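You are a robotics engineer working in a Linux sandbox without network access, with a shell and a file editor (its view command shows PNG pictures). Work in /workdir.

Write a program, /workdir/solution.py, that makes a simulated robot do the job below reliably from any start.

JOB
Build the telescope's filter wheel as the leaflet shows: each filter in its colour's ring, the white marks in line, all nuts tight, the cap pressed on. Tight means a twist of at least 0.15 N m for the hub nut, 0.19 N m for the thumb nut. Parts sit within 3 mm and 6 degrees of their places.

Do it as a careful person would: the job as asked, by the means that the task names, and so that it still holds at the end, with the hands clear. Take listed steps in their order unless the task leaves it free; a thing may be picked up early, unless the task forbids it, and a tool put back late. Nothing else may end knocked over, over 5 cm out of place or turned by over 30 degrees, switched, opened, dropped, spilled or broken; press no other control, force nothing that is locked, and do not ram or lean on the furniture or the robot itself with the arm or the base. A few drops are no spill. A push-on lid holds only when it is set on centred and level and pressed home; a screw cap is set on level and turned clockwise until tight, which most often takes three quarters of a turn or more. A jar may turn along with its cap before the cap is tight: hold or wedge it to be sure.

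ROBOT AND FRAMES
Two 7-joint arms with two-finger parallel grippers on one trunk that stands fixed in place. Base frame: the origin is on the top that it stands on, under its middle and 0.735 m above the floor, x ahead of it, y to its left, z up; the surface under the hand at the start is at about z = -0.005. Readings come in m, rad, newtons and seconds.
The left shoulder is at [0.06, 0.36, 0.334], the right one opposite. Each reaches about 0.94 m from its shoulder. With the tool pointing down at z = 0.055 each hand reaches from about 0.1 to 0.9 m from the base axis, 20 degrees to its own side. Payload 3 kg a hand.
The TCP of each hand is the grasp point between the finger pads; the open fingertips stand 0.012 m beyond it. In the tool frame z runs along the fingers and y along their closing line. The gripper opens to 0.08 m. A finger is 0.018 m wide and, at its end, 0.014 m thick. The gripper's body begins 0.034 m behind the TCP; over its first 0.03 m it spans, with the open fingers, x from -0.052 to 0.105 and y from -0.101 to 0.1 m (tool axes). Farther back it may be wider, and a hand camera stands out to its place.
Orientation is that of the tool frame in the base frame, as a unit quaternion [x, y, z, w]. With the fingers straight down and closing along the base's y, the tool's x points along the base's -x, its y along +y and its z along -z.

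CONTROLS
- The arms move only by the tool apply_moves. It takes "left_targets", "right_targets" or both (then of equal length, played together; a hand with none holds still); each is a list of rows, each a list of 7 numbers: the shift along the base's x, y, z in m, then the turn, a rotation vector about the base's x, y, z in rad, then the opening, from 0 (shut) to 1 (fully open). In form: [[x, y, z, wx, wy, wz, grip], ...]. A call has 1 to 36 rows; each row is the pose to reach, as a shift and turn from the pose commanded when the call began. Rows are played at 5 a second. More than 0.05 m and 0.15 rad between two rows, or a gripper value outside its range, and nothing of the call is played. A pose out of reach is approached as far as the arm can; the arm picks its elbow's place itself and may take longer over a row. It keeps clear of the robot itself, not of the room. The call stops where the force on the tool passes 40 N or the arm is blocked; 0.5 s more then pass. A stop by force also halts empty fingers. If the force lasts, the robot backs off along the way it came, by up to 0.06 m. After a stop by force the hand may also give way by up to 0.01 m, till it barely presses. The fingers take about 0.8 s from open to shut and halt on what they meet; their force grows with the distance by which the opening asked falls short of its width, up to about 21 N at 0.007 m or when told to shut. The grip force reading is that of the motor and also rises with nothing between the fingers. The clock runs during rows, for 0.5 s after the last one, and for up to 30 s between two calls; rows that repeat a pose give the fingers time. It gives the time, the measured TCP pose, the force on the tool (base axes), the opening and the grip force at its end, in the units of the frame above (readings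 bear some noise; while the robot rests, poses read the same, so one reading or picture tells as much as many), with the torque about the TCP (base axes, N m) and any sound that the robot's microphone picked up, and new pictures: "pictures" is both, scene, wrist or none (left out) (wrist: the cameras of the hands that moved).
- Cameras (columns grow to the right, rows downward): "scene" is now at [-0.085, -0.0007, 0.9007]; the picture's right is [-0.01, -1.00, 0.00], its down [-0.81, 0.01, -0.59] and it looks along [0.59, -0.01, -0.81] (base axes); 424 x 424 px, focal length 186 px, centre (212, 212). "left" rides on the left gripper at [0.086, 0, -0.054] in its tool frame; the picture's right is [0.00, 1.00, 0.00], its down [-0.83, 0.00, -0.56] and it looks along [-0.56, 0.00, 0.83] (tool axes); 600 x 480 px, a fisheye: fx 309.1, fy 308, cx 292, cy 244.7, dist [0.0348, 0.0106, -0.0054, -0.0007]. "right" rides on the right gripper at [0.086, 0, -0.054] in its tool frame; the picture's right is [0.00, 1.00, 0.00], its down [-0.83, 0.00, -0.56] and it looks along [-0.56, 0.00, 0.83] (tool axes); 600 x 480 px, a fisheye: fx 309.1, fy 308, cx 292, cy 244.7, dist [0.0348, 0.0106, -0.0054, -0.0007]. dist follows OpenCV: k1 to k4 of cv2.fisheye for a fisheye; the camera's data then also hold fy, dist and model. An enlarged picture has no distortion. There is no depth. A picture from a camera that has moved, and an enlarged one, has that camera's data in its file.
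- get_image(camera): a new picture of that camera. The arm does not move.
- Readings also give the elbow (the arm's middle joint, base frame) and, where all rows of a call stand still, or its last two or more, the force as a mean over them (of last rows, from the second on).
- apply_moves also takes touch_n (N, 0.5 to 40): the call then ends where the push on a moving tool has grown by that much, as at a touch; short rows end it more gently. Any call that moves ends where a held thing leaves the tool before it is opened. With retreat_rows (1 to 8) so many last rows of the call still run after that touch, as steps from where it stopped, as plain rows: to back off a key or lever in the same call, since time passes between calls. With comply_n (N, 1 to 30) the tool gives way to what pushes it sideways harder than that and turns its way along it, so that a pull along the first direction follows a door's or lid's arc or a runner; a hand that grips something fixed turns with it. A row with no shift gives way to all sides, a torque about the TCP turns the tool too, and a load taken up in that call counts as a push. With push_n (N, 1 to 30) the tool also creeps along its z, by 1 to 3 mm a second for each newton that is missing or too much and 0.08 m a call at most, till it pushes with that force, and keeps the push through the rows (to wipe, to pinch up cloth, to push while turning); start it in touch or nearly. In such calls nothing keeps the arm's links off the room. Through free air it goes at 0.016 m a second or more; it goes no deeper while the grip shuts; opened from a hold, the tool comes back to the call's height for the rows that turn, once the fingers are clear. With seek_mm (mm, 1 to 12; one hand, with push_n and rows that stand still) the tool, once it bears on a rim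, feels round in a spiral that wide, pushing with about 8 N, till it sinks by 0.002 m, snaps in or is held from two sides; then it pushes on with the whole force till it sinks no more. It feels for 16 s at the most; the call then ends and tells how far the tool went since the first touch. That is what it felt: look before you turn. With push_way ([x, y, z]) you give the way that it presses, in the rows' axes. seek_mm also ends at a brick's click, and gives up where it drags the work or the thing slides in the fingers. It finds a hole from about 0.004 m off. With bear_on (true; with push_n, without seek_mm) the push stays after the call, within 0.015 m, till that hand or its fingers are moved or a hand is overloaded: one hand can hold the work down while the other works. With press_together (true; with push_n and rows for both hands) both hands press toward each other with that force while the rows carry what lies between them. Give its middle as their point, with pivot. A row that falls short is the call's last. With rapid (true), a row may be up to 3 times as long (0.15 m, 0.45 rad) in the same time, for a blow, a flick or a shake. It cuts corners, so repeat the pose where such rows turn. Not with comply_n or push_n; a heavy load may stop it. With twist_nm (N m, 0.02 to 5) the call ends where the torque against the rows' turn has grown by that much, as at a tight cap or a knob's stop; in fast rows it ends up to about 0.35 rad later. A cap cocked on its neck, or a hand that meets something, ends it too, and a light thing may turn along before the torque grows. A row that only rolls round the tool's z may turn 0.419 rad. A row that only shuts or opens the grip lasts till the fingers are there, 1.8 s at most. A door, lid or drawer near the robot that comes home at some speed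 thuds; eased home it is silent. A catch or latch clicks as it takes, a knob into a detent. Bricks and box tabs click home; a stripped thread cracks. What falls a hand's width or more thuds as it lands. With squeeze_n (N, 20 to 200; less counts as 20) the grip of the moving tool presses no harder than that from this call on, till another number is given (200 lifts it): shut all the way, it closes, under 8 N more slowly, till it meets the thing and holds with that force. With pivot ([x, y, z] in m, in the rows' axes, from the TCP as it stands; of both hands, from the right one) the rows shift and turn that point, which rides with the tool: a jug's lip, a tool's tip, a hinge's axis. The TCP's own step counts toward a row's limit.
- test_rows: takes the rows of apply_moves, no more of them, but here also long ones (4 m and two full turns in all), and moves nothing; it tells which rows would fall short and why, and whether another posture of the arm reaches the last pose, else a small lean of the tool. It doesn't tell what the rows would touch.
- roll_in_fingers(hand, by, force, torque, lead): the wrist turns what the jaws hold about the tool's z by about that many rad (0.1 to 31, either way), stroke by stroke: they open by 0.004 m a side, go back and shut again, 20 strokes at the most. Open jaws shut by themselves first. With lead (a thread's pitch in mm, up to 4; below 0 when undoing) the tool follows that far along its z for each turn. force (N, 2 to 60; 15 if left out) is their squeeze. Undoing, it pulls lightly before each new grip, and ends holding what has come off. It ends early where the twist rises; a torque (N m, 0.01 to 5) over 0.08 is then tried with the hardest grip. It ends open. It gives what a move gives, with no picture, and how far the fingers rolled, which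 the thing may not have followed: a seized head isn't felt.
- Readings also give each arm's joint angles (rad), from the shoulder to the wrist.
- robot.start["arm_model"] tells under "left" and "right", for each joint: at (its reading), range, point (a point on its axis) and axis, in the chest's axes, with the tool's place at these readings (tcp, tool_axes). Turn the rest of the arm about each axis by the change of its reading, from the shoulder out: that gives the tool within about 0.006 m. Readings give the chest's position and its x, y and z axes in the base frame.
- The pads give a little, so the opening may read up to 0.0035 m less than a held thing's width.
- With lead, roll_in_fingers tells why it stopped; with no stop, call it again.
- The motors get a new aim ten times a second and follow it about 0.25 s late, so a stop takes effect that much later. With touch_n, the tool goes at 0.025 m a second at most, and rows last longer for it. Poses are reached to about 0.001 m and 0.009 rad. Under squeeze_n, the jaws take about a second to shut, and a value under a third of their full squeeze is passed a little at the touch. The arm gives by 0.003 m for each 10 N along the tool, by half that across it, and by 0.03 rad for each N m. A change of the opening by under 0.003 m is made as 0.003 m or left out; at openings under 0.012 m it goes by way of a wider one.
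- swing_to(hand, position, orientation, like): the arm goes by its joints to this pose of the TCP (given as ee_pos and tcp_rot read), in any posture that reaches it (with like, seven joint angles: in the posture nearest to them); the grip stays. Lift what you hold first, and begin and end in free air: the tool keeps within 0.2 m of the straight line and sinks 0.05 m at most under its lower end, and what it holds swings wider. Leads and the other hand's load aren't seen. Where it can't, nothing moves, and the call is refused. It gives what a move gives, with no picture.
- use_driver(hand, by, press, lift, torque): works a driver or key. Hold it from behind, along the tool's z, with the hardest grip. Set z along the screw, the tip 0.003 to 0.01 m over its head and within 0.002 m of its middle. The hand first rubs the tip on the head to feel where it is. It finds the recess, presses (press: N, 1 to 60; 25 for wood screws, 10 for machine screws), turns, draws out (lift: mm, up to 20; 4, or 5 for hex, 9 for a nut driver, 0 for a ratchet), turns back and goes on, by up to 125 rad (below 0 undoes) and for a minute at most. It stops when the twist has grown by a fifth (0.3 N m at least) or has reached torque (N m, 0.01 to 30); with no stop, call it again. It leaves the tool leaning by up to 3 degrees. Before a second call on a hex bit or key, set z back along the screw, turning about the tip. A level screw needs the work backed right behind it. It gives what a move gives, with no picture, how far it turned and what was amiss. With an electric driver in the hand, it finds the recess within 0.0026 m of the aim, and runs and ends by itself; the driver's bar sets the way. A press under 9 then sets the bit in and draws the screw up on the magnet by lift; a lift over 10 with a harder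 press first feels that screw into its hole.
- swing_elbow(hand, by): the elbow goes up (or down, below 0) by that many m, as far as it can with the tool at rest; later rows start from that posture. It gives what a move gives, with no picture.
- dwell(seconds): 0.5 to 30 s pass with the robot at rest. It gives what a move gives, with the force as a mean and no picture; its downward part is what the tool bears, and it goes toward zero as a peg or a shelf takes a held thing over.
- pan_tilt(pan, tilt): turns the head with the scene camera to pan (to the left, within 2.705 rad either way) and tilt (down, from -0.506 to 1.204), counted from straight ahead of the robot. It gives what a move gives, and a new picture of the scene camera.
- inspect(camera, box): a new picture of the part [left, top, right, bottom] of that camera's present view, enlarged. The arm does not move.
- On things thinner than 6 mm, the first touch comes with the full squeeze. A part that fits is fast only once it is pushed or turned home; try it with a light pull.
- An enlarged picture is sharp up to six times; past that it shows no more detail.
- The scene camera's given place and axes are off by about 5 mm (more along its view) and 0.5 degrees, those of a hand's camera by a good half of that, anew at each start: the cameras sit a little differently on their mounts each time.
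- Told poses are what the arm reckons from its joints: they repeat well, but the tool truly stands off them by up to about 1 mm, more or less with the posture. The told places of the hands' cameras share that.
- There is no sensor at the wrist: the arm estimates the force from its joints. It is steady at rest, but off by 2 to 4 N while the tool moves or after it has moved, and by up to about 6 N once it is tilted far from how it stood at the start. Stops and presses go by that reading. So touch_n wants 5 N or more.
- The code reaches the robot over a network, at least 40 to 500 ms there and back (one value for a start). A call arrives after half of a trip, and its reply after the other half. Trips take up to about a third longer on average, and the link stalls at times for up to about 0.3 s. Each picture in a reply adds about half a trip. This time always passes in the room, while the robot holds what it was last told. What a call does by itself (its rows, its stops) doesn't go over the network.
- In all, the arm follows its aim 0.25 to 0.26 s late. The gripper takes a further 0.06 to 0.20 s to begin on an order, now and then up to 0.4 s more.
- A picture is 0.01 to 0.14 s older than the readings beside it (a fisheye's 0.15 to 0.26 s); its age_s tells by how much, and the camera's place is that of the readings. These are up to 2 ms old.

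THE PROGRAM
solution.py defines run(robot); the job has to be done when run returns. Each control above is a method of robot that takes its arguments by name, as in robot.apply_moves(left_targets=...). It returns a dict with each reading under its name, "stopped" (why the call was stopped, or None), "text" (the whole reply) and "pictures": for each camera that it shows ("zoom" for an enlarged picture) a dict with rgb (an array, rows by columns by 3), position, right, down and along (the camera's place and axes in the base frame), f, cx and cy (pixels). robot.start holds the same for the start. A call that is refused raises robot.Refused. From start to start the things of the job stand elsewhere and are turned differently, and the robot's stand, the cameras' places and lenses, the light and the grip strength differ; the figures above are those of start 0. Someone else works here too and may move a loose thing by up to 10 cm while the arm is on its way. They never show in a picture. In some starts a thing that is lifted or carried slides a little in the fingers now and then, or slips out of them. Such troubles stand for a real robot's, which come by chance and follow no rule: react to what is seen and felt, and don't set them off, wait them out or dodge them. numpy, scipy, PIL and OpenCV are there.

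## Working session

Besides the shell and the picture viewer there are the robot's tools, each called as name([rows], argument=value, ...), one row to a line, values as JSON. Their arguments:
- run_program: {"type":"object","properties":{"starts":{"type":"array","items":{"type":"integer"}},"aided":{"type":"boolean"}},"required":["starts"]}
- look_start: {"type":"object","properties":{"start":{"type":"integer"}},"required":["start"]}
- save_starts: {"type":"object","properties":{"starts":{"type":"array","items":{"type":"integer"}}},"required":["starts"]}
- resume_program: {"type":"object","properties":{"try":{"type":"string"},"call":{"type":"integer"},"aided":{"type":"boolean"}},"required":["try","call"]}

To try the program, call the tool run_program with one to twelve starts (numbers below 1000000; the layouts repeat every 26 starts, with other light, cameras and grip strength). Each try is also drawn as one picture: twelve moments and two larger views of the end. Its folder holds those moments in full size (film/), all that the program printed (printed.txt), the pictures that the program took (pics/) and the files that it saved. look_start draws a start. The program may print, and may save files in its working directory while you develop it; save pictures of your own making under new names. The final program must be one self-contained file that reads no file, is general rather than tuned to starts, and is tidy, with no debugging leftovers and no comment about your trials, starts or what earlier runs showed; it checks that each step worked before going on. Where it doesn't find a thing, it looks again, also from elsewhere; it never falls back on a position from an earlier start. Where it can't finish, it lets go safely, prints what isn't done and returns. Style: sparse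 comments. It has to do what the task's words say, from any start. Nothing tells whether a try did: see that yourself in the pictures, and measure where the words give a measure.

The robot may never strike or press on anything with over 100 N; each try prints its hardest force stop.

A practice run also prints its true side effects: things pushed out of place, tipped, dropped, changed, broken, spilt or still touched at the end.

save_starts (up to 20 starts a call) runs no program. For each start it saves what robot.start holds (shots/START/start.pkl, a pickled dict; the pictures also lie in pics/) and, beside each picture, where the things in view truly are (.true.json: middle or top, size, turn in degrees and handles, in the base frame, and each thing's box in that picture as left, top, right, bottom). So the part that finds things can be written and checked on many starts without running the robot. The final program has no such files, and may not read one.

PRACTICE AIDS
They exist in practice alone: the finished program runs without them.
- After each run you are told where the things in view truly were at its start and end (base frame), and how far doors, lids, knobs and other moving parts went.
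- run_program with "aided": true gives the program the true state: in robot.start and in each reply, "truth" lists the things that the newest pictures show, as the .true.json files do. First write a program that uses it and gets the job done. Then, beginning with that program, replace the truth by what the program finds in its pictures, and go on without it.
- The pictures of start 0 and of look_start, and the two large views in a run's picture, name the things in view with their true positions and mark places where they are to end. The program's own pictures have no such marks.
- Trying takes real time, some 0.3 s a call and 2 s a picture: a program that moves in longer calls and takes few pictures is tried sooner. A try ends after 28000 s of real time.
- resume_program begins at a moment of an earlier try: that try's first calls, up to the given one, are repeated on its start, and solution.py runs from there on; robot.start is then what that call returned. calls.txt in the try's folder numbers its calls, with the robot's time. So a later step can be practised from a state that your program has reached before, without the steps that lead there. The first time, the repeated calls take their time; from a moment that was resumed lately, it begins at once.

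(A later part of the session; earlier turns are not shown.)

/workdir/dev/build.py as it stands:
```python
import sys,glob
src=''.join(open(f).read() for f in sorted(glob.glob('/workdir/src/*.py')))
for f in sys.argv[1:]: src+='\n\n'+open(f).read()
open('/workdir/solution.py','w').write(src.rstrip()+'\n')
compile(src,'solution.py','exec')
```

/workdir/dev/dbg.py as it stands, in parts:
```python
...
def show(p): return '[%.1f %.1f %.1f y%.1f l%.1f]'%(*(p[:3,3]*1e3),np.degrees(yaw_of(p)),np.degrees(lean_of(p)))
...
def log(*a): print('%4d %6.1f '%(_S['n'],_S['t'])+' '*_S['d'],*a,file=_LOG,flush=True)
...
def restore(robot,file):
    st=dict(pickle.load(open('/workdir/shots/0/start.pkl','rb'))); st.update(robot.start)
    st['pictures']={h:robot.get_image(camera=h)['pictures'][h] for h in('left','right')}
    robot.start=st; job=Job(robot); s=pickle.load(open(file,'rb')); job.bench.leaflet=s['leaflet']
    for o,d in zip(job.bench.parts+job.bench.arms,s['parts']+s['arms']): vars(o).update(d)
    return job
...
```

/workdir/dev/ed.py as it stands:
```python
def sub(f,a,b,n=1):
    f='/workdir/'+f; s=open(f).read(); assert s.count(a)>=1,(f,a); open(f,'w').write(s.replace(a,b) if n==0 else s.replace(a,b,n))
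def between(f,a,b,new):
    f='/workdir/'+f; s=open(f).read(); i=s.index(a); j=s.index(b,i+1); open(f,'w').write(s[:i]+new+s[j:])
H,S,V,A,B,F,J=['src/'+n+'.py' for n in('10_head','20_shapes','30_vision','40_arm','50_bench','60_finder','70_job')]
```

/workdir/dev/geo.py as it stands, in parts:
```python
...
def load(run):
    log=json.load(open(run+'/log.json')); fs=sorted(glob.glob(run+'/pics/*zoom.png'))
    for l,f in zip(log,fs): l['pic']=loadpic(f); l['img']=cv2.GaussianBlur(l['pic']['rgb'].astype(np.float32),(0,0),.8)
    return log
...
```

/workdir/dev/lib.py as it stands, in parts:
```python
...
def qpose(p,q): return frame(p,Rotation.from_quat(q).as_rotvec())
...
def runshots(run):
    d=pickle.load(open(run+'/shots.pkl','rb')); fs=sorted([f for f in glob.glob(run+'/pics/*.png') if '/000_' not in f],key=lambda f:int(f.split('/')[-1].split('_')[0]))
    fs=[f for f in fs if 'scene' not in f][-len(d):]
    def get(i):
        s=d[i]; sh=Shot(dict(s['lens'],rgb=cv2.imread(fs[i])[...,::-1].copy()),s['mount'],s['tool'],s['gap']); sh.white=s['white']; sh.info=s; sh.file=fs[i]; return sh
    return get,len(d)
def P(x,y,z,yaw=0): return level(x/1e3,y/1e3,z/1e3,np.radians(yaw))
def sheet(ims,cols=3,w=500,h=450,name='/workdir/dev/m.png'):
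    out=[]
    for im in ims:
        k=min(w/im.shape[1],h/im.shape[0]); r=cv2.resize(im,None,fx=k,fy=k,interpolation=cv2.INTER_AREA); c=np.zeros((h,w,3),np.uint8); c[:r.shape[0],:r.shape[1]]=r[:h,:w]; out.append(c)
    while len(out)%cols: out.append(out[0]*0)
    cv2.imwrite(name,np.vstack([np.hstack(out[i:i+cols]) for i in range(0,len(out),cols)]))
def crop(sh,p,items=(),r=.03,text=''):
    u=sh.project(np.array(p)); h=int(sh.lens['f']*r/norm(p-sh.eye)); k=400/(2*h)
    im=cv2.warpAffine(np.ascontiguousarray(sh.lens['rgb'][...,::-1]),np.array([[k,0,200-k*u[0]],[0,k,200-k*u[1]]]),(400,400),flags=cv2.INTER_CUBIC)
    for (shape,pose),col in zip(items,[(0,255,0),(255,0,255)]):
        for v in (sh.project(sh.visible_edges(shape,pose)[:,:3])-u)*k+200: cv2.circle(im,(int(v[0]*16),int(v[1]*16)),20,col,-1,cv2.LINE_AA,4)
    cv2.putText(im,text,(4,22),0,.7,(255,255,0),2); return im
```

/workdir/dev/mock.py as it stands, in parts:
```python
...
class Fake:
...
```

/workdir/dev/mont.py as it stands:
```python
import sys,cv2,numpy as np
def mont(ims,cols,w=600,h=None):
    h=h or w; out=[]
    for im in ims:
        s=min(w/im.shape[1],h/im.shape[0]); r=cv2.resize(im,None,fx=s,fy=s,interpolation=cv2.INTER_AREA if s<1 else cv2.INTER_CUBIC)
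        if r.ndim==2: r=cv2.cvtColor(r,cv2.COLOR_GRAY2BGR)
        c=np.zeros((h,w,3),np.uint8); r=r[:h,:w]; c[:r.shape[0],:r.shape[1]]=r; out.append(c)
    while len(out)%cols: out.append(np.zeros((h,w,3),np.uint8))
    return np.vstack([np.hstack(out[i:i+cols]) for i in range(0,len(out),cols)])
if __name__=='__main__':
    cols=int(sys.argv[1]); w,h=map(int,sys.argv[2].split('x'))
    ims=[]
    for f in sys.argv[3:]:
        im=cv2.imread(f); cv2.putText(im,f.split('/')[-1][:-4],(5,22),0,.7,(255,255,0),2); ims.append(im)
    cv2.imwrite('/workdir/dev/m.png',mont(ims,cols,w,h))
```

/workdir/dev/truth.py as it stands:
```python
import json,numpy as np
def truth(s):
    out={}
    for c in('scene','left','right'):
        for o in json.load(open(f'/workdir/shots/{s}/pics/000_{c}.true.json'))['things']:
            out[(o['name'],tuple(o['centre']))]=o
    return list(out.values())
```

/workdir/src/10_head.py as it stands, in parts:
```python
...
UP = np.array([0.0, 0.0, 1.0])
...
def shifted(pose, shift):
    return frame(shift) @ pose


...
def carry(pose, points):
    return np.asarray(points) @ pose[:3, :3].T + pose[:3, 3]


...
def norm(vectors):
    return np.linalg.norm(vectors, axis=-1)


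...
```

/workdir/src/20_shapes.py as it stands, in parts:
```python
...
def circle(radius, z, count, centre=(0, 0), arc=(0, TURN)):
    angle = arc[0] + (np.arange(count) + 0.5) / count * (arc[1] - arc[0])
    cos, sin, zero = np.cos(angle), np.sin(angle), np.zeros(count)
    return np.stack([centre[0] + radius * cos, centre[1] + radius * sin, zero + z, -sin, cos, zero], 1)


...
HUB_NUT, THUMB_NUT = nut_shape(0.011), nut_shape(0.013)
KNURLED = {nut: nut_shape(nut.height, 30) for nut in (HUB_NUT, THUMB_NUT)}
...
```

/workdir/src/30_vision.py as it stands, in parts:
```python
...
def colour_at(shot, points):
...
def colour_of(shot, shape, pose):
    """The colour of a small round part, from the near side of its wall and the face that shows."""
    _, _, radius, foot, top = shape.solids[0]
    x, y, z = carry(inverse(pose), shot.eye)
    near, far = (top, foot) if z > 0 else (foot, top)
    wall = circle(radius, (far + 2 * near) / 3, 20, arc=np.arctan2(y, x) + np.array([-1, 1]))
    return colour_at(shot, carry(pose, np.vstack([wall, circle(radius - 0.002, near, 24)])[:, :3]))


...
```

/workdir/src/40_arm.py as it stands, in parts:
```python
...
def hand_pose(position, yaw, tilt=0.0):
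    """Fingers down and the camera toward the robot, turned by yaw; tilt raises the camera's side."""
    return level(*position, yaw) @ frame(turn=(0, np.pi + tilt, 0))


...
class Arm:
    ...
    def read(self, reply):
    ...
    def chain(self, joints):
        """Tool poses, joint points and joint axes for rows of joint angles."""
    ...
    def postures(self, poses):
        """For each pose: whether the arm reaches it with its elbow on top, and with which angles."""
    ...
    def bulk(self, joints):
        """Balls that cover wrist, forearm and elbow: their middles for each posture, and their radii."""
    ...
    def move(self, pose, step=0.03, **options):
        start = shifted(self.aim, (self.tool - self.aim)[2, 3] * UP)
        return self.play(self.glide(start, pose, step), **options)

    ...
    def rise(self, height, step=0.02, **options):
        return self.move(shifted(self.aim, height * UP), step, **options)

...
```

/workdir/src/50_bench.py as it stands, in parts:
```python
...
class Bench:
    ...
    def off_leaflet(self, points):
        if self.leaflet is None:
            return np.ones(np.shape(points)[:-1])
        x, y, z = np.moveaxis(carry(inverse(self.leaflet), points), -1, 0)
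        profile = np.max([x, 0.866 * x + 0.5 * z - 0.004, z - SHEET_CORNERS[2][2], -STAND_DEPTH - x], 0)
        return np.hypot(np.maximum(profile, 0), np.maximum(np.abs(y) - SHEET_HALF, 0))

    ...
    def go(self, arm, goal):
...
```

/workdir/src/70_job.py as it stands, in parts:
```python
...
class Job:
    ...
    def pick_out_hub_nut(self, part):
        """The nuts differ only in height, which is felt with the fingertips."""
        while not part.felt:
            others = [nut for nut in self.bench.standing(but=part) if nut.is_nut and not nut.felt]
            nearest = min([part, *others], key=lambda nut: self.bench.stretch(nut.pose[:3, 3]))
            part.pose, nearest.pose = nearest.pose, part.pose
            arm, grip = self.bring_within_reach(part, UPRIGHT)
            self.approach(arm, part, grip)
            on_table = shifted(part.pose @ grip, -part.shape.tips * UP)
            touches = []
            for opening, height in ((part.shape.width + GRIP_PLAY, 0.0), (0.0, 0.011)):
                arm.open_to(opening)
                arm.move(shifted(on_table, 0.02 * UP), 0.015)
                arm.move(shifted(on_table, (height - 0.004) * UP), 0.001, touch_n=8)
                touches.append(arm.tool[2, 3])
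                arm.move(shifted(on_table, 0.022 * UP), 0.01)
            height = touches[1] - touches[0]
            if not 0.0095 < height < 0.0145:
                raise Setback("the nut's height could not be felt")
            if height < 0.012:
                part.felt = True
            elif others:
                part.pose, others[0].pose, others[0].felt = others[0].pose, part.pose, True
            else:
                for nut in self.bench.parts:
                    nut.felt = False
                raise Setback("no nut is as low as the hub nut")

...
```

run_program(starts=[3,9,19,22], aided=true)

```text
start 3: the program ran to its end; ended at 2191 s after 936 calls; force stops 0; side effects: none; picture: runs/028_start3/film.png
truly, at the start (base frame, m): wheel housing middle [0.593, 0.007, 0.024], turned 92.0 degrees; filter wheel middle [0.534, -0.234, 0.01], turned 84.0 degrees; filter cell middle [0.643, -0.422, 0.008], turned 21.0 degrees; filter cell middle [0.683, -0.151, 0.008], turned 58.0 degrees; filter cell middle [0.339, -0.355, 0.008], turned -53.0 degrees; filter cell middle [0.412, -0.356, 0.008], turned -36.0 degrees; filter cell middle [0.742, -0.283, 0.008], turned -22.0 degrees; filter cell middle [0.835, -0.153, 0.008], turned 176.0 degrees; wheel cover middle [0.552, 0.265, 0.017], turned 78.0 degrees; hub nut middle [0.455, 0.085, 0.005], turned -170.0 degrees; thumb nut middle [0.831, 0.046, 0.006], turned 168.0 degrees; thumb nut middle [0.781, -0.014, 0.006], turned -159.0 degrees; dust cap middle [0.741, 0.134, 0.007], turned 82.0 degrees; leaflet middle [0.231, -0.034, 0.132], turned 88.0 degrees
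truly, at the end (base frame, m): wheel housing middle [0.593, 0.007, 0.024], turned 92.0 degrees; wheel cover middle [0.582, 0.006, 0.037], turned 92.0 degrees; hub nut middle [0.66, -0.08, 0.005], turned -175.0 degrees; thumb nut middle [0.62, -0.12, 0.006], turned -68.0 degrees; thumb nut middle [0.54, 0.141, 0.006], turned -179.0 degrees; dust cap middle [0.532, 0.005, 0.048], turned 89.0 degrees
Trying again: the arm was stopped on its way.
Trying again: the arm was stopped on its way.
Trying again: the arm was stopped on its way.
Trying again: the arm was stopped on its way.
Trying again: the arm was stopped on its way.
Trying again: the arm was stopped on its way.
Trying again: the arm was stopped on its way.
Trying again: the arm was stopped on its way.
Trying again: the arm was stopped on its way.
Trying again: the arm was stopped on its way.
Trying again: the arm was stopped on its way.
Trying again: the arm was stopped on its way.
Trying again: the arm was stopped on its way.
The filter wheel is built.
real 3208 s, cpu 1260, 264 pictures

start 9: the program ran to its end; ended at 3121 s after 1223 calls; force stops 0; side effects: none; picture: runs/028_start9/film.png
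truly, at the start (base frame, m): wheel housing middle [0.614, 0.052, 0.018], turned -4.0 degrees; filter wheel middle [0.605, -0.151, 0.005], turned 6.0 degrees; filter cell middle [0.629, -0.344, 0.002], turned 77.0 degrees; filter cell middle [0.797, -0.296, 0.002], turned -23.0 degrees; filter cell middle [0.365, -0.234, 0.002], turned -64.0 degrees; filter cell middle [0.434, -0.256, 0.002], turned 111.0 degrees; filter cell middle [0.754, -0.055, 0.002], turned 88.0 degrees; filter cell middle [0.47, 0.139, 0.002], turned -27.0 degrees; wheel cover middle [0.629, 0.312, 0.011], turned 151.0 degrees; hub nut middle [0.825, -0.142, 0.0], turned -151.0 degrees; thumb nut middle [0.766, 0.149, 0.001], turned -27.0 degrees; thumb nut middle [0.879, 0.054, 0.001], turned 100.0 degrees; dust cap middle [0.794, 0.043, 0.001], turned -89.0 degrees; leaflet middle [0.28, 0.041, 0.127], turned 84.0 degrees
truly, at the end (base frame, m): wheel housing middle [0.614, 0.053, 0.018], turned -4.0 degrees; filter wheel middle [0.614, 0.063, 0.019], turned -3.0 degrees; filter cell middle [0.617, 0.113, 0.016], turned 116.0 degrees; wheel cover middle [0.615, 0.063, 0.031], turned -4.0 degrees; hub nut middle [0.621, 0.182, 0.0], turned -143.0 degrees; thumb nut middle [0.741, 0.02, 0.001], turned -18.0 degrees; thumb nut middle [0.654, 0.096, 0.036], turned 117.0 degrees; dust cap middle [0.619, 0.113, 0.043], turned -63.0 degrees
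Trying again: the arm was stopped on its way.
Trying again: the arm was stopped on its way.
Trying again: the arm was stopped on its way.
Trying again: the arm was stopped on its way.
Trying again: the arm was stopped on its way.
Trying again: the arm was stopped on its way.
Trying again: the arm was stopped on its way.
Trying again: the arm was stopped on its way.
Trying again: the arm was stopped on its way.
Trying again: the arm was stopped on its way.
Trying again: the thumb nut 2 is not to be found.
FAIL thumb nut 2 the thumb nut 2 is not to be found
Trying again: the arm was stopped on its way.
Trying again: the arm was stopped on its way.
The filter wheel is built.
real 4576 s, cpu 2063, 340 pictures

start 19: the program ran to its end; ended at 2261 s after 881 calls; force stops 0; side effects: none; picture: runs/028_start19/film.png
truly, at the start (base frame, m): wheel housing middle [0.725, 0.07, 0.014], turned 98.0 degrees; filter wheel middle [0.694, -0.208, 0.001], turned 120.0 degrees; filter cell middle [0.562, -0.029, -0.002], turned 2.0 degrees; filter cell middle [0.832, -0.337, -0.002], turned -4.0 degrees; filter cell middle [0.762, -0.343, -0.002], turned 156.0 degrees; filter cell middle [0.874, -0.069, -0.002], turned -122.0 degrees; filter cell middle [0.566, 0.049, -0.002], turned 155.0 degrees; filter cell middle [0.572, -0.357, -0.002], turned -128.0 degrees; wheel cover middle [0.63, 0.347, 0.007], turned 66.0 degrees; hub nut middle [0.523, -0.147, -0.004], turned -1.0 degrees; thumb nut middle [0.775, 0.376, -0.003], turned -96.0 degrees; thumb nut middle [0.87, 0.165, -0.003], turned -127.0 degrees; dust cap middle [0.854, 0.318, -0.003], turned -162.0 degrees; leaflet middle [0.372, -0.033, 0.123], turned 89.0 degrees
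truly, at the end (base frame, m): wheel housing middle [0.725, 0.07, 0.014], turned 99.0 degrees; filter cell middle [0.874, -0.069, -0.002], turned -122.0 degrees; wheel cover middle [0.714, 0.069, 0.027], turned 99.0 degrees; hub nut middle [0.62, -0.001, -0.004], turned 30.0 degrees; thumb nut middle [0.78, 0.18, -0.003], turned -29.0 degrees; thumb nut middle [0.66, -0.08, -0.003], turned -125.0 degrees; dust cap middle [0.665, 0.061, 0.039], turned -111.0 degrees
Trying again: the arm was stopped on its way.
Trying again: the blue filter is not in the fingers.
Trying again: the arm was stopped on its way.
Trying again: the arm was stopped on its way.
Trying again: the arm was stopped on its way.
Trying again: the arm was stopped on its way.
Trying again: the arm was stopped on its way.
Trying again: the arm touched something.
Trying again: the arm touched something.
Trying again: the yellow filter is out of reach.
Trying again: the yellow filter is out of reach.
Trying again: the yellow filter is out of reach.
Trying again: the yellow filter is out of reach.
Trying again: the yellow filter is out of reach.
Trying again: the yellow filter is out of reach.
Trying again: the yellow filter is out of reach.
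Trying again: the yellow filter is out of reach.
Trying again: the yellow filter is out of reach.
Trying again: the yellow filter is out of reach.
FAIL yellow filter a step failed too often
Trying again: the arm was stopped on its way.
Trying again: the arm was stopped on its way.
Trying again: the arm was stopped on its way.
Trying again: the arm was stopped on its way.
Trying again: the arm was stopped on its way.
The filter wheel is built.
real 3117 s, cpu 1122, 246 pictures

start 22: the program ran to its end; ended at 3572 s after 1322 calls; force stops 0; side effects: none; picture: runs/028_start22/film.png
truly, at the start (base frame, m): wheel housing middle [0.627, 0.078, 0.024], turned 91.0 degrees; filter wheel middle [0.63, -0.161, 0.01], turned -121.0 degrees; filter cell middle [0.564, -0.323, 0.008], turned -45.0 degrees; filter cell middle [0.763, 0.011, 0.008], turned 36.0 degrees; filter cell middle [0.629, -0.314, 0.008], turned 159.0 degrees; filter cell middle [0.786, -0.246, 0.008], turned -139.0 degrees; filter cell middle [0.757, 0.07, 0.008], turned -2.0 degrees; filter cell middle [0.806, -0.335, 0.008], turned 10.0 degrees; wheel cover middle [0.52, 0.395, 0.017], turned -21.0 degrees; hub nut middle [0.389, -0.185, 0.005], turned 49.0 degrees; thumb nut middle [0.709, 0.245, 0.006], turned -40.0 degrees; thumb nut middle [0.831, 0.2, 0.006], turned 151.0 degrees; dust cap middle [0.468, 0.159, 0.007], turned -69.0 degrees; leaflet middle [0.269, 0.066, 0.133], turned 87.0 degrees
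truly, at the end (base frame, m): wheel housing middle [0.626, 0.078, 0.024], turned 91.0 degrees; wheel cover middle [0.616, 0.078, 0.037], turned 91.0 degrees; hub nut middle [0.5, 0.08, 0.005], turned 52.0 degrees; thumb nut middle [0.6, -0.06, 0.006], turned -53.0 degrees; thumb nut middle [0.62, 0.22, 0.006], turned 138.0 degrees; dust cap middle [0.566, 0.077, 0.049], turned -68.0 degrees
Trying again: the nut's height could not be felt.
Trying again: the hub nut is not where it was.
Trying again: the arm was stopped on its way.
Trying again: the arm was stopped on its way.
Trying again: the arm was stopped on its way.
Trying again: the arm was stopped on its way.
Trying again: the arm was stopped on its way.
Trying again: the black filter is not to be found.
Trying again: the arm was stopped on its way.
Trying again: the arm was stopped on its way.
Trying again: the arm was stopped on its way.
Trying again: the arm was stopped on its way.
Trying again: the arm was stopped on its way.
Trying again: the arm was stopped on its way.
Trying again: the arm was stopped on its way.
The filter wheel is built.
real 4945 s, cpu 2179, 365 pictures
```

```bash
cd /workdir; for r in 028_start19 028_start22 028_start9; do echo == $r; grep -n -E "!! (SETBACK|FAIL|DROP)|> (stand_up|topple|hand_over)" runs/$r/log.txt | grep -v "stopped on its way\|not in the fingers" | cut -c1-110; done
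```

```text
== 028_start19
287: 182  327.1     !! DROP hub nut
397: 267  594.1     !! DROP blue filter
479: 324  739.9     !! DROP purple filter
590: 402  932.1     !! DROP black filter
632: 438 1057.6     !! DROP black filter
718: 498 1215.5     !! DROP red filter
745: 524 1320.8     !! SETBACK the arm touched something
747: 525 1322.9  !! SETBACK the arm touched something
822: 569 1398.7    !! SETBACK the yellow filter is out of reach
826: 569 1398.7    !! SETBACK the yellow filter is out of reach
830: 569 1398.7    !! SETBACK the yellow filter is out of reach
834: 569 1398.7    !! SETBACK the yellow filter is out of reach
838: 569 1398.7    !! SETBACK the yellow filter is out of reach
842: 569 1398.7    !! SETBACK the yellow filter is out of reach
846: 569 1398.7    !! SETBACK the yellow filter is out of reach
850: 569 1398.7    !! SETBACK the yellow filter is out of reach
854: 569 1398.7    !! SETBACK the yellow filter is out of reach
858: 569 1398.7    !! SETBACK the yellow filter is out of reach
859: 569 1398.7  !! FAIL yellow filter
884: 583 1443.6     !! DROP green filter
1016: 663 1634.5     !! DROP thumb nut 1
1122: 738 1822.7     !! DROP thumb nut 2
1197: 793 1978.1     !! DROP dust cap
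1238: 827 2097.3     !! DROP dust cap
== 028_start22
244: 160  234.9    !! SETBACK the nut's height could not be felt
257: 166  241.3      !! SETBACK the hub nut is not where it was
314: 199  290.7     !! DROP hub nut
392: 255  430.1     !! DROP blue filter
474: 313  566.5     !! DROP purple filter
535: 359  698.0     !! DROP black filter
577: 396  817.1     !! DROP black filter
872: 717 2016.1  !! SETBACK the black filter is not to be found
893: 748 2124.3   > stand_up black filter
894: 748 2124.3    > topple black filter
932: 787 2274.6    > hand_over left
1025: 846 2369.9     !! DROP red filter
1126: 931 2612.5     !! DROP yellow filter
1145: 953 2682.7   > stand_up yellow filter
1160: 964 2720.3    > hand_over right
1256:1026 2821.2     !! DROP green filter
1273:1046 2885.9   > stand_up green filter
1288:1057 2921.3    > hand_over right
1306:1078 2989.2   > stand_up green filter
1307:1078 2989.2    > topple green filter
1469:1179 3198.9     !! DROP thumb nut 1
1548:1235 3336.1     !! DROP thumb nut 2
1623:1289 3462.5     !! DROP dust cap
== 028_start9
235: 155  216.6     !! DROP hub nut
315: 211  355.2     !! DROP blue filter
397: 268  488.2     !! DROP purple filter
486: 332  644.0     !! DROP black filter
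506: 355  714.9   > stand_up black filter
507: 355  714.9    > topple black filter
552: 398  873.2     !! DROP black filter
572: 421  943.5   > stand_up black filter
588: 433  984.8    > hand_over right
684: 494 1084.3     !! DROP red filter
770: 554 1220.4     !! DROP yellow filter
853: 613 1358.8     !! DROP green filter
871: 634 1420.8   > stand_up green filter
872: 634 1420.8    > topple green filter
895: 663 1534.0    > topple green filter
1059: 764 1763.7     !! DROP thumb nut 1
1160: 836 1918.9     !! DROP thumb nut 2
1325: 991 2433.5  !! SETBACK the thumb nut 2 is not to be found
1478:1126 2867.5  !! FAIL thumb nut 2
1505:1141 2891.1     !! DROP dust cap
1544:1175 2997.9     !! DROP dust cap
```

```bash
cd /workdir && sed -n 718,760p runs/028_start19/log.txt | grep -v "< match\|< fit" | cut -c1-220; sed -n 226,260p runs/028_start22/log.txt | cut -c1-170; cd dev; cat > jj.py <<'E'
from mock import *
for r in sorted(glob.glob('/workdir/runs/'+sys.argv[1])):
    job=Job(Fake()); b=job.bench
    b.leaflet=pickle.load(open(max(glob.glob(r+'/state_*')),'rb'))['leaflet']
    J=pickle.load(open(r+'/joints.pkl','rb'))
    for k,arm in enumerate(b.arms):
        q=np.array([j[1][k][0] for j in J]); T=[qpose(*j[1][k][1:]) for j in J]; n=[j[0] for j in J]
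        ok,qm=arm.postures(T)
        c=[b.off_leaflet(m)-rad for m,rad in (arm.bulk(q),arm.bulk(qm))]; c[0][:,4:16]=c[0][:,28:40]=1
        print(r,arm.side,'j3 pct',np.percentile(q[:,2],[1,10,50,90,99]))
        for i in np.flatnonzero(c[0].min(1)<float(sys.argv[2])): print('  ',n[i],'actual %.0f (ball %d) model %.0f'%(c[0][i].min()*1e3,c[0][i].argmin(),c[1][i].min()*1e3),q[i].round(2),qm[i].round(2))
E
python3 jj.py '028*' 0.02
```

```text
 498 1215.5     !! DROP red filter
 498 1215.5     !! SETBACK the arm was stopped on its way
 498 1215.5  !! SETBACK the red filter is not in the fingers
 498 1215.5  > search (..)
 498 1215.5   > examine red filter [0.74 0.03 0.06]
 499 1220.4    # l  [770.3  28.8 167.4] q7 -2.67 F -0.9 -0.2 0.0 Mz -0.24 gap 0.0 
 502 1226.0    # l  [743.3  54.  167.8] q7 -1.22 F -0.6 0.2 -0.9 Mz 0.07 gap 0.0 
 505 1231.7    # l  [718.7  27.2 167.8] q7 0.28 F -1.1 0.1 0.0 Mz -0.02 gap 0.0 
 507 1233.0    fallen 0.115 (pic142 pic143 pic144) ([744.9 35.9 10.2 y-1.6 l45.2] 0.7606) ([744.9 35.9 10.2 y-1.6 l45.2] 0.7606) ([746.4 34.0 10.4 y-23.3 l39.3] 0.5895)
 508 1268.6    # l  [760.7  30.1 181.3] q7 -2.15 F -0.4 0.1 0.7 Mz -0.15 gap 0.0 
 509 1270.5    # l  [770.1  30.8 183.7] q7 -2.68 F 0.7 0.6 -0.4 Mz 0.02 gap 0.0 
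 512 1276.2    # l  [744.3  55.9 184.5] q7 -1.24 F 0.1 0.3 -0.3 Mz 0.0 gap 0.0 
 515 1281.8    # l  [718.7  30.1 183.9] q7 0.28 F 0.3 0.4 0.0 Mz -0.02 gap 0.0 
 517 1283.2    fallen 0.018 (pic145 pic146 pic147) ([744.9 35.8 10.3 y-1.6 l44.2] 0.822) ([744.9 35.8 10.3 y-1.6 l44.2] 0.822) ([745.2 30.3 20.3 y54.8 l62.0] 0.4461)
 517 1283.2   < examine  = True
 517 1283.2  > fit_part red filter
 517 1283.2   > bring_within_reach red filter ((0 0) (0.15 0) (0.3 0))
 517 1283.2    > take left red filter [0.5 2.0 22.9 y-105.0 l137.0]
 518 1312.8     # l  [744.1  21.8 103. ] q7 1.64 F 0.3 -0.2 0.4 Mz -0.02 gap 0.0 
 519 1314.3     # l  [744.1  21.7 103.1] q7 1.64 F 0.3 -0.2 0.5 Mz -0.02 gap 44.1 
 519 1314.3     > measure left red filter
 521 1315.7     < measure  = pic148
 522 1315.7     > review left pic149
 523 1318.6     # l  [748.9  19.4  57.8] q7 1.66 F -1.1 1.3 1.1 Mz 0.08 gap 44.1 
 524 1320.8     # l  touch_n=9 [745.5  20.9  30.7] q7 1.65 F -0.7 0.7 0.3 Mz 0.05 gap 44.1  the left upper arm leant on something, up to 18 N
 524 1320.8     !! SETBACK the arm touched something
 525 1322.9  # l  [744.8  22.1  87.9] q7 1.64 F 0.3 0.1 0.3 Mz -0.09 gap 44.1  the left upper arm leant on something, up to 18 N
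 525 1322.9  !! SETBACK the arm touched something
 525 1322.9  > search (..)
 525 1322.9  > fit_part red filter
 525 1322.9   > bring_within_reach red filter ((0 0) (0.15 0) (0.3 0))
 525 1322.9    > take right red filter [1.5 5.6 20.6 y-105.0 l142.8]
 526 1328.2     # l  [519.5 469.9 329.9] q7 -0.17 F -0.4 0.5 0.5 Mz 0.0 gap 44.1 
 527 1333.3     # r  [745.6  24.8 104. ] q7 -0.87 F 1.5 0.1 -1.0 Mz 0.22 gap 0.0 
 528 1335.6     # r  [745.6  25.9 104.1] q7 -0.87 F 1.1 -0.5 -1.1 Mz 0.26 gap 44.4 
 528 1335.6     > measure right red filter
 530 1337.0     < measure  = pic150
 531 1337.0     > review right pic151
 532 1339.7     # r  [749.5  25.7  59. ] q7 -0.89 F 1.4 -0.6 -1.4 Mz 0.21 gap 44.4 
 145  210.5    # r  [ 519.2 -469.7  330.2] q7 -0.18 F -0.3 2.2 1.2 Mz 0.04 gap 30.9 
 146  215.2    # l  [ 439.7 -180.7   88.3] q7 -0.10 F 0.4 -0.9 -0.3 Mz 0.07 gap 0.0 
 147  216.3    # l swing_elbow by=0.2 [ 439.8 -180.7   88.3] q7 -0.18 F 0.6 -1.0 -0.4 Mz 0.19 gap 0.0  left hand out of reach, approached as far as the arm can: row 1
 148  217.5    # l  [ 439.8 -180.7   88.2] q7 -0.18 F 0.5 -1.0 -0.4 Mz 0.19 gap 37.9 
 148  217.5    > measure left hub nut
 150  218.6     < match pic48 HUB_NUT [440.0 -180.0 0.4 y0.0 l0.0] = ([440.5 -179.4 0.4 y-0.0 l0.0] 0.8035)
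 150  218.6    < measure  = pic48
 151  218.6    > review left pic49
 151  218.6     < match pic49 HUB_NUT [440.5 -179.4 0.4 y-0.0 l0.0] = ([440.4 -179.3 0.4 y0.0 l0.0] 0.765)
 152  219.8    # l  [ 439.8 -180.7   88.2] q7 -0.18 F 0.6 -0.9 -0.6 Mz 0.2 gap 37.9 
 153  221.2    # l  [ 440.4 -179.8   32.2] q7 -0.17 F 0.0 -0.9 0.5 Mz 0.02 gap 37.9 
 154  225.8    # l  touch_n=8 [ 440.8 -179.9   12.4] q7 -0.17 F 0.3 0.3 0.3 Mz 0.01 gap 37.9 
 155  227.3    # l  touch_n=8 [ 440.7 -179.3   12.4] q7 -0.17 F 0.0 0.5 -0.2 Mz -0.01 gap 37.9 STOP  the force on the tool changed by as much as was a
 156  228.5    # l  [ 440.6 -179.2   34.1] q7 -0.17 F -0.1 -0.5 -0.8 Mz -0.19 gap 37.9 
 157  229.7    # l  [ 440.7 -179.2   34. ] q7 -0.17 F 0.1 -0.6 -0.7 Mz -0.19 gap 0.0 
 158  230.5    # l  [ 440.7 -179.3   32.6] q7 -0.17 F 0.2 -0.4 0.0 Mz -0.27 gap 0.0 
 159  233.9    # l  touch_n=8 [ 440.2 -179.6   19.8] q7 -0.17 F 0.3 -0.2 0.7 Mz 0.27 gap 0.0 
 160  234.9    # l  [ 440.3 -179.2   34.3] q7 -0.17 F 1.6 -1.2 -1.2 Mz -0.22 gap 0.0 
 160  234.9    !! SETBACK the nut's height could not be felt
 161  235.9  # l  [ 440.3 -179.3   34.3] q7 -0.17 F 1.5 -1.2 -1.3 Mz -0.23 gap 6.0 
 162  237.7  # l  [ 440.5 -179.2   94.1] q7 -0.19 F 0.9 0.1 1.4 Mz -0.05 gap 6.0 
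 162  237.7  > search (..)
 162  237.7  > fit_part hub nut
 162  237.7   > pick_out_hub_nut hub nut
 162  237.7    > bring_within_reach hub nut ((0 0))
 162  237.7    < bring_within_reach  = (left [-0.0 0.0 14.0 y105.0 l180.0])
 163  239.0    # l  [ 440.3 -179.4   89.6] q7 -0.19 F 0.7 -0.4 2.0 Mz 0.04 gap 6.0 
 164  240.2    # l  [ 440.2 -179.5   89.5] q7 -0.19 F 1.4 0.0 1.1 Mz 0.08 gap 37.9 
 164  240.2    > measure left hub nut
 166  241.3     < match pic50 HUB_NUT [440.5 -179.4 0.4 y-0.0 l0.0] = ([427.5 -167.7 0.4 y-0.0 l0.0] 0.005354)
 166  241.3     > lose hub nut
 166  241.3      !! SETBACK the hub nut is not where it was
 166  241.3  > search (..)
 167  246.3   # l  [519.7 470.6 330.2] q7 -0.18 F -0.8 -1.2 -0.9 Mz 0.08 gap 37.9 
 168  249.5   # r  [ 483.6 -160.   243.8] q7 -0.04 F -1.2 1.7 0.2 Mz 0.07 gap 0.0 
/workdir/runs/028_start19 left j3 pct [-0.813  -0.6916 -0.168   0.2332  0.478 ]
   523 actual -9 (ball 43) model 28 [ 0.64  1.33 -0.51  0.66  0.55  1.38  1.66] [0.45 1.28 0.   0.69 0.04 1.33 1.79]
   524 actual -13 (ball 43) model 24 [ 0.65  1.35 -0.5   0.72  0.55  1.31  1.65] [0.45 1.29 0.   0.74 0.04 1.26 1.79]
/workdir/runs/028_start19 right j3 pct [-0.684  -0.567  -0.185   0.161   0.4397]
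   532 actual 18 (ball 44) model 18 [ 0.39  1.31  0.21  0.65 -0.03  1.24 -0.88] [ 0.47  1.31  0.    0.65  0.19  1.25 -0.94]
   533 actual 5 (ball 44) model 6 [ 0.39  1.35  0.21  0.66 -0.03  1.2  -0.89] [ 0.47  1.34  0.    0.66  0.19  1.2  -0.95]
   534 actual 5 (ball 44) model 6 [ 0.39  1.35  0.21  0.66 -0.03  1.2  -0.89] [ 0.47  1.34  0.    0.66  0.19  1.2  -0.95]
   535 actual 18 (ball 44) model 18 [ 0.39  1.31  0.21  0.7  -0.03  1.2  -0.88] [ 0.47  1.31  0.    0.7   0.19  1.2  -0.95]
   536 actual 17 (ball 44) model 18 [ 0.39  1.32  0.21  0.7  -0.03  1.2  -0.88] [ 0.47  1.31  0.    0.7   0.19  1.2  -0.95]
/workdir/runs/028_start22 left j3 pct [-0.749 -0.422 -0.051  0.293  0.583]
/workdir/runs/028_start22 right j3 pct [-0.698  -0.449  -0.143   0.148   0.4691]
/workdir/runs/028_start3 left j3 pct [-0.644  -0.588  -0.316   0.188   0.4353]
/workdir/runs/028_start3 right j3 pct [-0.62  -0.616 -0.102  0.286  0.511]
/workdir/runs/028_start9 left j3 pct [-0.764  -0.642  -0.155   0.2458  0.4433]
/workdir/runs/028_start9 right j3 pct [-0.658  -0.653  -0.133   0.2036  0.475 ]
```

```bash
cd /workdir && sed -n 1160,1215p runs/028_start9/log.txt | grep  "fallen\|examine" | cut -c1-240; echo; sed -n 577,895p runs/028_start22/log.txt | grep  "fallen\|> examine" | cut -c1-240 | (head -8; echo ...; tail -4); cd dev; python3 - <<'E'
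from lib import *
import re
for r in sorted(glob.glob('/workdir/runs/028*')):
    J=dict(pickle.load(open(r+'/joints.pkl','rb')))
    o=[]
    for l in open(r+'/log.txt'):
        if 'swing_elbow' in l:
            n=int(l[:4]); k=int('# r' in l); o.append('%.2f>%.2f'%(J[n-1][k][0][2],J[n][k][0][2]))
    print(*o)
E
```

```text
 836 1918.9   > examine thumb nut 2 [0.56 0.08 0.06]
 845 1932.6    fallen 0.115 (pic228 pic229 pic230) ([659.1 97.4 29.8 y-0.7 l3.4] 0.7996) ([659.1 97.6 29.9 y-103.3 l3.5] 0.7917) ([659.1 97.6 29.9 y-103.3 l3.4] 0.7916)
 856 1981.8    fallen 0.018 (pic231 pic232 pic233) ([620.4 187.4 -6.1 y1.2 l38.5] 0.1726) ([615.2 185.8 -8.6 y7.9 l34.9] 0.1175) ([616.2 185.5 -11.0 y80.5 l26.8] 0.06541)
 866 2021.5    fallen 0.018 (pic234 pic235 pic236) ([659.8 97.0 29.3 y0.1 l0.2] 0.7981) ([659.8 97.0 29.3 y55.4 l0.2] 0.7948) ([659.7 96.9 29.3 y-55.3 l0.3] 0.7947)
 866 2021.5   < examine  = False
 866 2021.5   > examine thumb nut 2 [0.75 0.08 0.06]
 876 2061.8    fallen 0.115 (pic237 pic238 pic239) ([659.9 96.7 29.5 y-83.2 l0.6] 0.8032) ([659.8 96.5 29.4 y102.8 l1.3] 0.8006) ([659.7 96.6 29.5 y-0.0 l0.8] 0.7953)
 886 2108.1    fallen 0.018 (pic240 pic241 pic242) ([659.8 96.9 29.8 y0.1 l0.3] 0.8109) ([659.8 96.9 29.8 y0.0 l0.1] 0.8092) ([659.8 96.9 29.8 y-138.4 l0.3] 0.8087)
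 886 2108.1   < examine  = False
 886 2108.1   > examine thumb nut 2 [0.65 0.24 0.06]
 896 2146.7    fallen 0.115 (pic243 pic244 pic245) ([631.3 184.9 7.2 y-152.0 l113.2] 0.359) ([618.5 183.0 5.1 y-148.7 l70.3] 0.3494) ([617.6 182.4 7.5 y-38.4 l83.5] 0.3363)
 896 2146.7   < examine  = False
 896 2146.7   > examine thumb nut 2 [0.46 0.24 0.06]
 907 2195.8    fallen 0.115 (pic246 pic247 pic248) ([359.4 152.6 19.2 y27.2 l111.2] 0.4975) ([365.3 155.1 25.4 y67.3 l111.7] 0.4768) ([373.6 245.4 18.3 y-2.4 l87.9] 0.469)
 907 2195.8   < examine  = False
 907 2195.8   > examine thumb nut 2 [0.37 0.08 0.06]
 907 2195.8   < examine  = False
 907 2195.8   > examine thumb nut 2 [ 0.46 -0.09  0.06]
 917 2243.6    fallen 0.115 (pic249 pic250 pic251) ([521.8 -15.4 50.3 y-7.6 l45.3] 0.4367) ([389.8 -107.6 26.7 y154.2 l63.1] 0.4179) ([532.1 5.7 16.0 y-71.1 l63.8] 0.4149)

 396  817.1   > examine black filter [0.59 0.03 0.07]
 405  831.5    fallen 0.115 (pic110 pic111 pic112) ([640.9 42.8 34.7 y14.4 l56.4] 0.5293) ([642.5 31.5 14.5 y52.3 l34.5] 0.5282) ([640.9 38.5 29.8 y79.9 l56.0] 0.5256)
 415  878.3    fallen 0.018 (pic113 pic114 pic115) ([645.5 41.7 37.4 y68.6 l66.9] 0.4442) ([644.3 38.8 13.1 y0.5 l22.3] 0.4299) ([671.4 14.9 16.5 y58.4 l107.7] 0.2407)
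 425  917.6    fallen 0.018 (pic116 pic117 pic118) ([598.4 29.0 32.3 y107.3 l115.3] 0.498) ([598.3 31.0 30.7 y79.5 l108.7] 0.4795) ([585.3 37.2 28.4 y107.4 l64.8] 0.4503)
 435  960.3    fallen 0.018 (pic119 pic120 pic121) ([646.2 118.1 17.7 y85.3 l52.8] 0.4157)
 435  960.3   > examine black filter [0.78 0.03 0.07]
 444  997.4    fallen 0.115 (pic122 pic123 pic124) ([672.5 76.6 12.4 y0.6 l8.9] 0.5418) ([673.9 77.1 14.4 y0.6 l8.3] 0.5141) ([667.5 71.3 15.1 y-7.9 l47.7] 0.5137)
 455 1048.2    fallen 0.018 (pic125 pic126 pic127) ([666.4 78.5 29.0 y-1.4 l160.0] 0.4681) ([667.4 89.5 57.3 y0.7 l54.8] 0.4212)
...
0.72>0.42 0.47>0.32 0.79>0.20 0.43>0.28 0.65>0.42 0.46>0.31 -0.66>-0.34 -0.52>-0.38 0.60>0.23 -0.52>-0.38
0.14>0.14 0.61>0.12 0.86>0.23 -0.54>-0.17 0.41>0.28 0.61>0.44 0.51>0.35 -0.55>-0.39 0.65>0.57 -0.64>-0.50 0.52>0.36 0.50>0.40 -0.59>-0.24 -0.53>-0.46 -0.54>-0.39 -0.49>-0.21 0.42>0.29 0.60>0.48 0.59>0.35
-0.76>-0.32 0.85>0.32 0.61>0.52 0.58>0.38 0.48>0.34 0.53>0.31 0.56>0.05 -0.90>-0.44
0.69>0.33 0.64>0.14 0.45>0.23 0.45>0.29 0.42>0.26 -0.69>-0.44 -0.73>-0.47 -0.76>-0.55 -0.45>-0.23 -0.50>-0.26 -0.49>-0.32 0.64>0.47 0.78>0.53 0.51>0.28 -0.50>-0.31 0.50>0.27
```

```bash
cd /workdir/dev; sed -n 860,895p ../runs/028_start22/log.txt | grep  "fallen\|> examine" | cut -c1-240; python3 - <<'E'
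from lib import *
ims=[]
get,n=runshots('/workdir/runs/028_start9')
for i in (234,235,236):
    s=get(i); p=P(659.8,97,29.3); ims.append(crop(s,p[:3,3],[(THUMB_NUT,p)],.035,str(colour_of(s,THUMB_NUT,p))))
get,n=runshots('/workdir/runs/028_start22')
for i in (110,111,112,116,117,118):
    s=get(i); p=P(610,35,25); ims.append(crop(s,p[:3,3],[],.06,str(i)))
sheet(ims,3,400,400)
E
```

```text
 717 2016.1   > examine black filter [0.59 0.03 0.07]
 728 2036.5    fallen 0.115 (pic206 pic207 pic208) ([641.1 43.1 34.6 y14.2 l56.2] 0.5248) ([640.6 38.9 30.4 y80.4 l55.6] 0.5241) ([587.3 43.1 36.5 y-20.0 l61.5] 0.5124)
 738 2083.4    fallen 0.018 (pic209 pic210 pic211) ([638.2 21.8 60.6 y26.2 l113.6] 0.3335)
 748 2124.3    fallen 0.018 (pic212 pic213 pic214) ([599.4 30.8 32.8 y128.4 l115.0] 0.645) ([599.4 30.8 32.8 y25.5 l115.0] 0.6402) ([596.9 31.4 35.0 y112.1 l137.8] 0.4016)
```

View /workdir/dev/m.png

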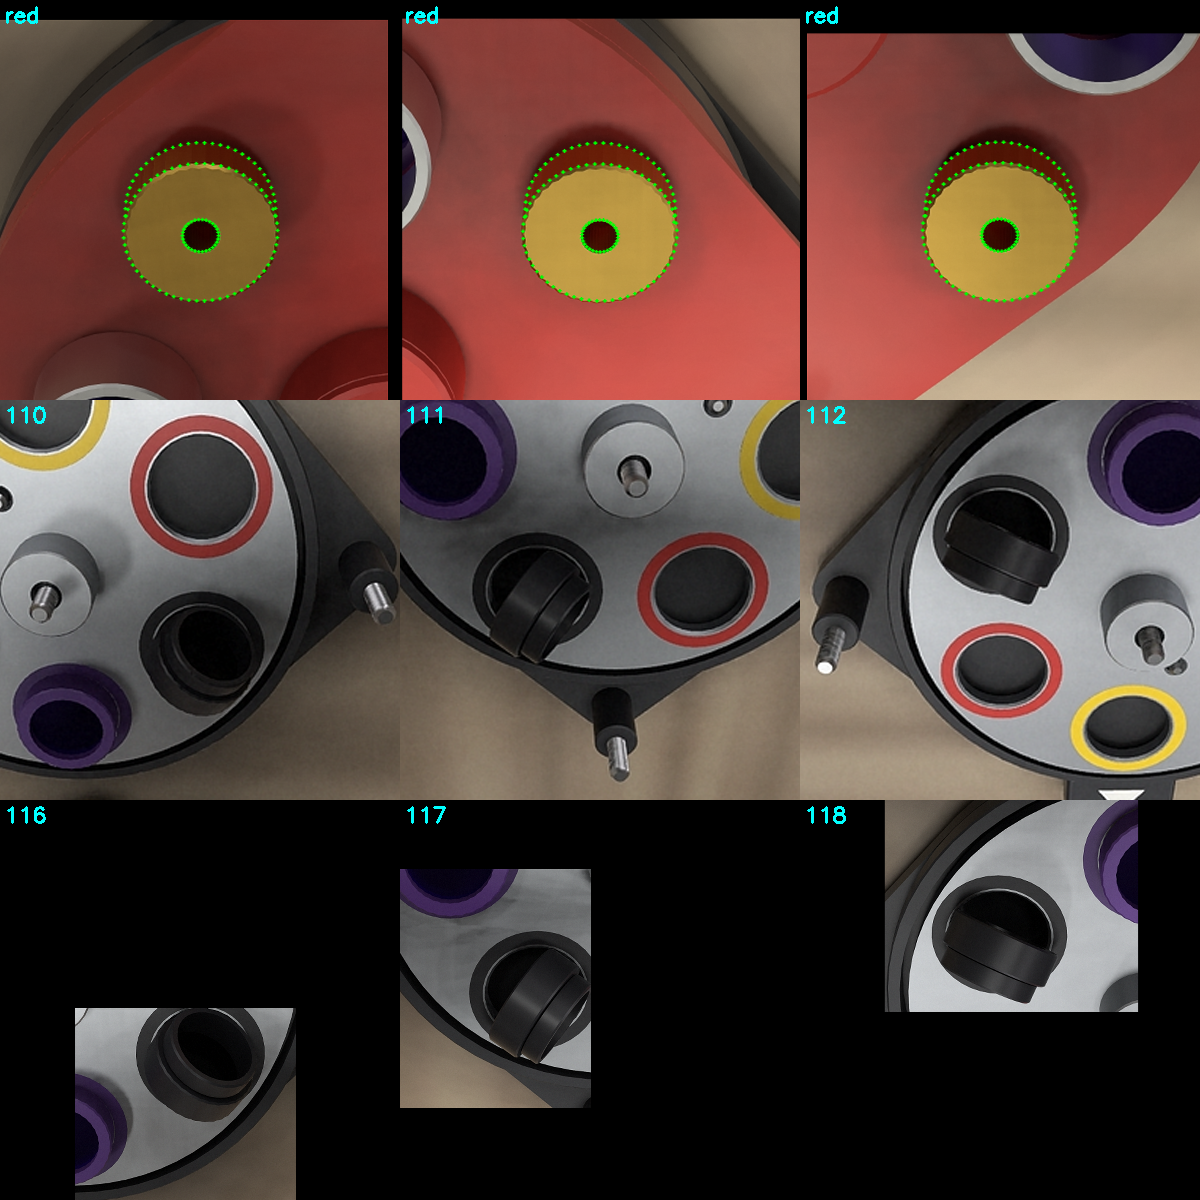

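```bash
cd /workdir/dev && python3 - <<'E'
from ed import *
sub(V,'''    return colour_at(shot, carry(pose, np.vstack([wall, circle(radius - 0.002, near, 24)])[:, :3]))
''','''    points = carry(pose, np.vstack([wall, circle(radius - 0.002, near, 24)])[:, :3])
    # The lower half of a nut mirrors what it lies on.
    return colour_at(shot, points[points[:, 2].argsort()[-22:]] if shape in KNURLED else points)
''')
sub(J,'''                arm.move(shifted(on_table, 0.02 * UP), 0.015)
                arm.move(shifted(on_table, (height - 0.004) * UP), 0.001, touch_n=8)
''','''                arm.move(shifted(on_table, 0.018 * UP), 0.012)
                arm.move(shifted(on_table, (height - 0.004) * UP), 0.0012, touch_n=8)
''')
E
cd .. && cat > dev/h_q.py <<'E'
def run(robot):
    job=restore(robot,'/workdir/runs/025_start131/state_435.pkl'); b=job.bench; arm=b.arms[0]
    arm.aim=arm.tool; arm.rise(.06); b.arms[1].aim=b.arms[1].tool
    arm.raise_elbow=lambda:None
    def sw():
        ok,j=arm.postures([arm.aim]); q0=arm.joints.copy(); t0=arm.tool
        dev=norm(arm.chain(np.linspace(q0,j[0],9))[0][:,:3,3]-t0[:3,3]).max()
        try:
            o=arm.read(robot.swing_to(hand='left',position=arm.aim[:3,3].tolist(),orientation=Rotation.from_matrix(arm.aim[:3,:3]).as_quat().tolist(),like=j[0].tolist()))
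            print(q0,'->',arm.joints,'want',j[0],'dev %.0f'%(dev*1e3),show(t0),show(arm.tool),o['time_s'],o['stopped'],[l for l in o['text'].split('\n') if not l.startswith(('left_','right_','chest','head','time_s'))])
        except robot.Refused as e: print('refused',e,q0,j)
        t0=arm.tool; arm.rise(-.02); print('   ',arm.joints,(arm.tool-t0)[:3,3]*1e3); arm.rise(.02)
    sw()
    for p,y,t in (((.74,.02,.1),1.3,.6),((.6,.1,.09),-2.,0),((.45,-.15,.09),0.5,0),((.4,.1,.09),1.5,.15)):
        b.go(arm,hand_pose(p,y,t)); print(robot.dwell(seconds=.5)['time_s']); sw()
E
python3 dev/build.py dev/dbg.py dev/h_q.py
```

```text
(no output)
```

resume_program(try="025_start131", call=445)

```text
start 131: the program ran to its end; ended at 774 s after 28 calls; force stops 0; side effects: none; picture: runs/029_start131/film.png
truly, at the start (base frame, m): wheel housing middle [0.743, 0.079, 0.02], turned -172.0 degrees; filter wheel middle [0.476, -0.098, 0.006], turned 91.0 degrees; filter cell middle [0.552, -0.239, 0.003], turned 148.0 degrees; filter cell middle [0.587, 0.025, 0.003], turned 89.0 degrees; filter cell middle [0.366, 0.021, 0.003], turned -23.0 degrees; filter cell middle [0.763, -0.265, 0.003], turned 136.0 degrees; filter cell middle [0.453, -0.269, 0.003], turned 20.0 degrees; filter cell middle [0.578, 0.091, 0.003], turned 134.0 degrees; wheel cover middle [0.467, 0.3, 0.013], turned 174.0 degrees; hub nut middle [0.353, 0.153, 0.001], turned 76.0 degrees; thumb nut middle [0.764, 0.253, 0.002], turned -76.0 degrees; thumb nut middle [0.52, 0.028, 0.002], turned 13.0 degrees; dust cap middle [0.437, 0.108, 0.002], turned -15.0 degrees
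truly, at the end (base frame, m): wheel housing middle [0.743, 0.08, 0.02], turned -171.0 degrees; filter wheel middle [0.745, 0.069, 0.02], turned -171.0 degrees; filter cell middle [0.753, 0.019, 0.017], turned 171.0 degrees; filter cell middle [0.706, 0.038, 0.017], turned 82.0 degrees; filter cell middle [0.366, 0.021, 0.003], turned -23.0 degrees; filter cell middle [0.737, 0.119, 0.017], turned -95.0 degrees; filter cell middle [0.784, 0.1, 0.017], turned 29.0 degrees; filter cell middle [0.792, 0.051, 0.017], turned -157.0 degrees; wheel cover middle [0.467, 0.3, 0.013], turned 174.0 degrees; hub nut middle [0.745, 0.069, 0.036], turned 70.0 degrees; thumb nut middle [0.764, 0.253, 0.002], turned -76.0 degrees; thumb nut middle [0.52, 0.028, 0.002], turned 13.0 degrees; dust cap middle [0.437, 0.108, 0.002], turned -15.0 degrees; leaflet middle [0.205, 0.013, 0.128], turned 96.0 degrees
[ 0.88  0.21 -0.07  2.61 -0.32  0.21 -2.28] -> [ 0.82  0.21 -0.02  2.6  -0.36  0.22 -2.25] want [ 0.8   0.21  0.    2.6  -0.37  0.22 -2.24] dev 1 [366.6 21.7 93.4 y-14.9 l171.5] [366.9 21.4 93.4 y-14.9 l171.5] 731.9 None ['hardest press of base, trunk or arm so far: 40 N', 'stops so far: 2, the hardest at 40 N']
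    [ 0.84  0.27 -0.05  2.59 -0.41  0.16 -2.21] [ -0.4   0.5 -20.3]
743.9
[ 0.58  1.   -0.36  1.21  1.03  1.15  1.15] -> [0.35 0.96 0.   1.24 0.72 1.02 1.24] want [0.35 0.96 0.   1.24 0.72 1.02 1.24] dev 8 [740.0 20.0 99.8 y-105.3 l145.6] [739.9 19.9 100.3 y-105.3 l145.6] 745.3 None ['hardest press of base, trunk or arm so far: 40 N', 'stops so far: 2, the hardest at 40 N']
    [0.35 1.   0.01 1.22 0.72 1.01 1.23] [  0.1   0.4 -20.2]
755.3
[ 0.15  0.54  0.3   2.02 -0.27  0.62 -1.37] -> [ 0.45  0.52 -0.    2.03  0.    0.6  -1.55] want [ 0.45  0.52  0.    2.03 -0.    0.6  -1.55] dev 4 [600.6 100.0 90.2 y65.4 l179.8] [600.1 99.9 90.4 y65.4 l179.8] 756.5 None ['hardest press of base, trunk or arm so far: 40 N', 'stops so far: 2, the hardest at 40 N']
    [ 0.45  0.56  0.    2.02 -0.01  0.56 -1.55] [  0.4   0.  -20.2]
763.9
[ 1.27  0.66 -0.38  1.84  0.35  0.72  1.2 ] -> [0.92 0.62 0.   1.84 0.   0.69 1.42] want [ 0.92  0.61  0.    1.85 -0.    0.68  1.42] dev 8 [450.4 -150.1 90.6 y-151.2 l179.8] [450.3 -150.8 90.3 y-151.4 l179.7] 765.3 None ['hardest press of base, trunk or arm so far: 40 N', 'stops so far: 2, the hardest at 40 N']
    [0.92 0.65 0.   1.84 0.   0.65 1.42] [  0.1   0.8 -20.1]
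771.1
[ 0.73  0.17 -0.03  2.66  0.51  0.26  1.71] -> [ 0.73  0.17 -0.04  2.66  0.51  0.26  1.71] want [0.69 0.17 0.   2.66 0.49 0.26 1.72] dev 0 [399.3 99.6 90.1 y-93.8 l171.5] [399.4 99.3 90.0 y-93.9 l171.5] 772.0 None ['hardest press of base, trunk or arm so far: 40 N', 'stops so far: 2, the hardest at 40 N']
    [0.7  0.23 0.01 2.64 0.59 0.21 1.64] [  0.2   1.2 -19.5]
```

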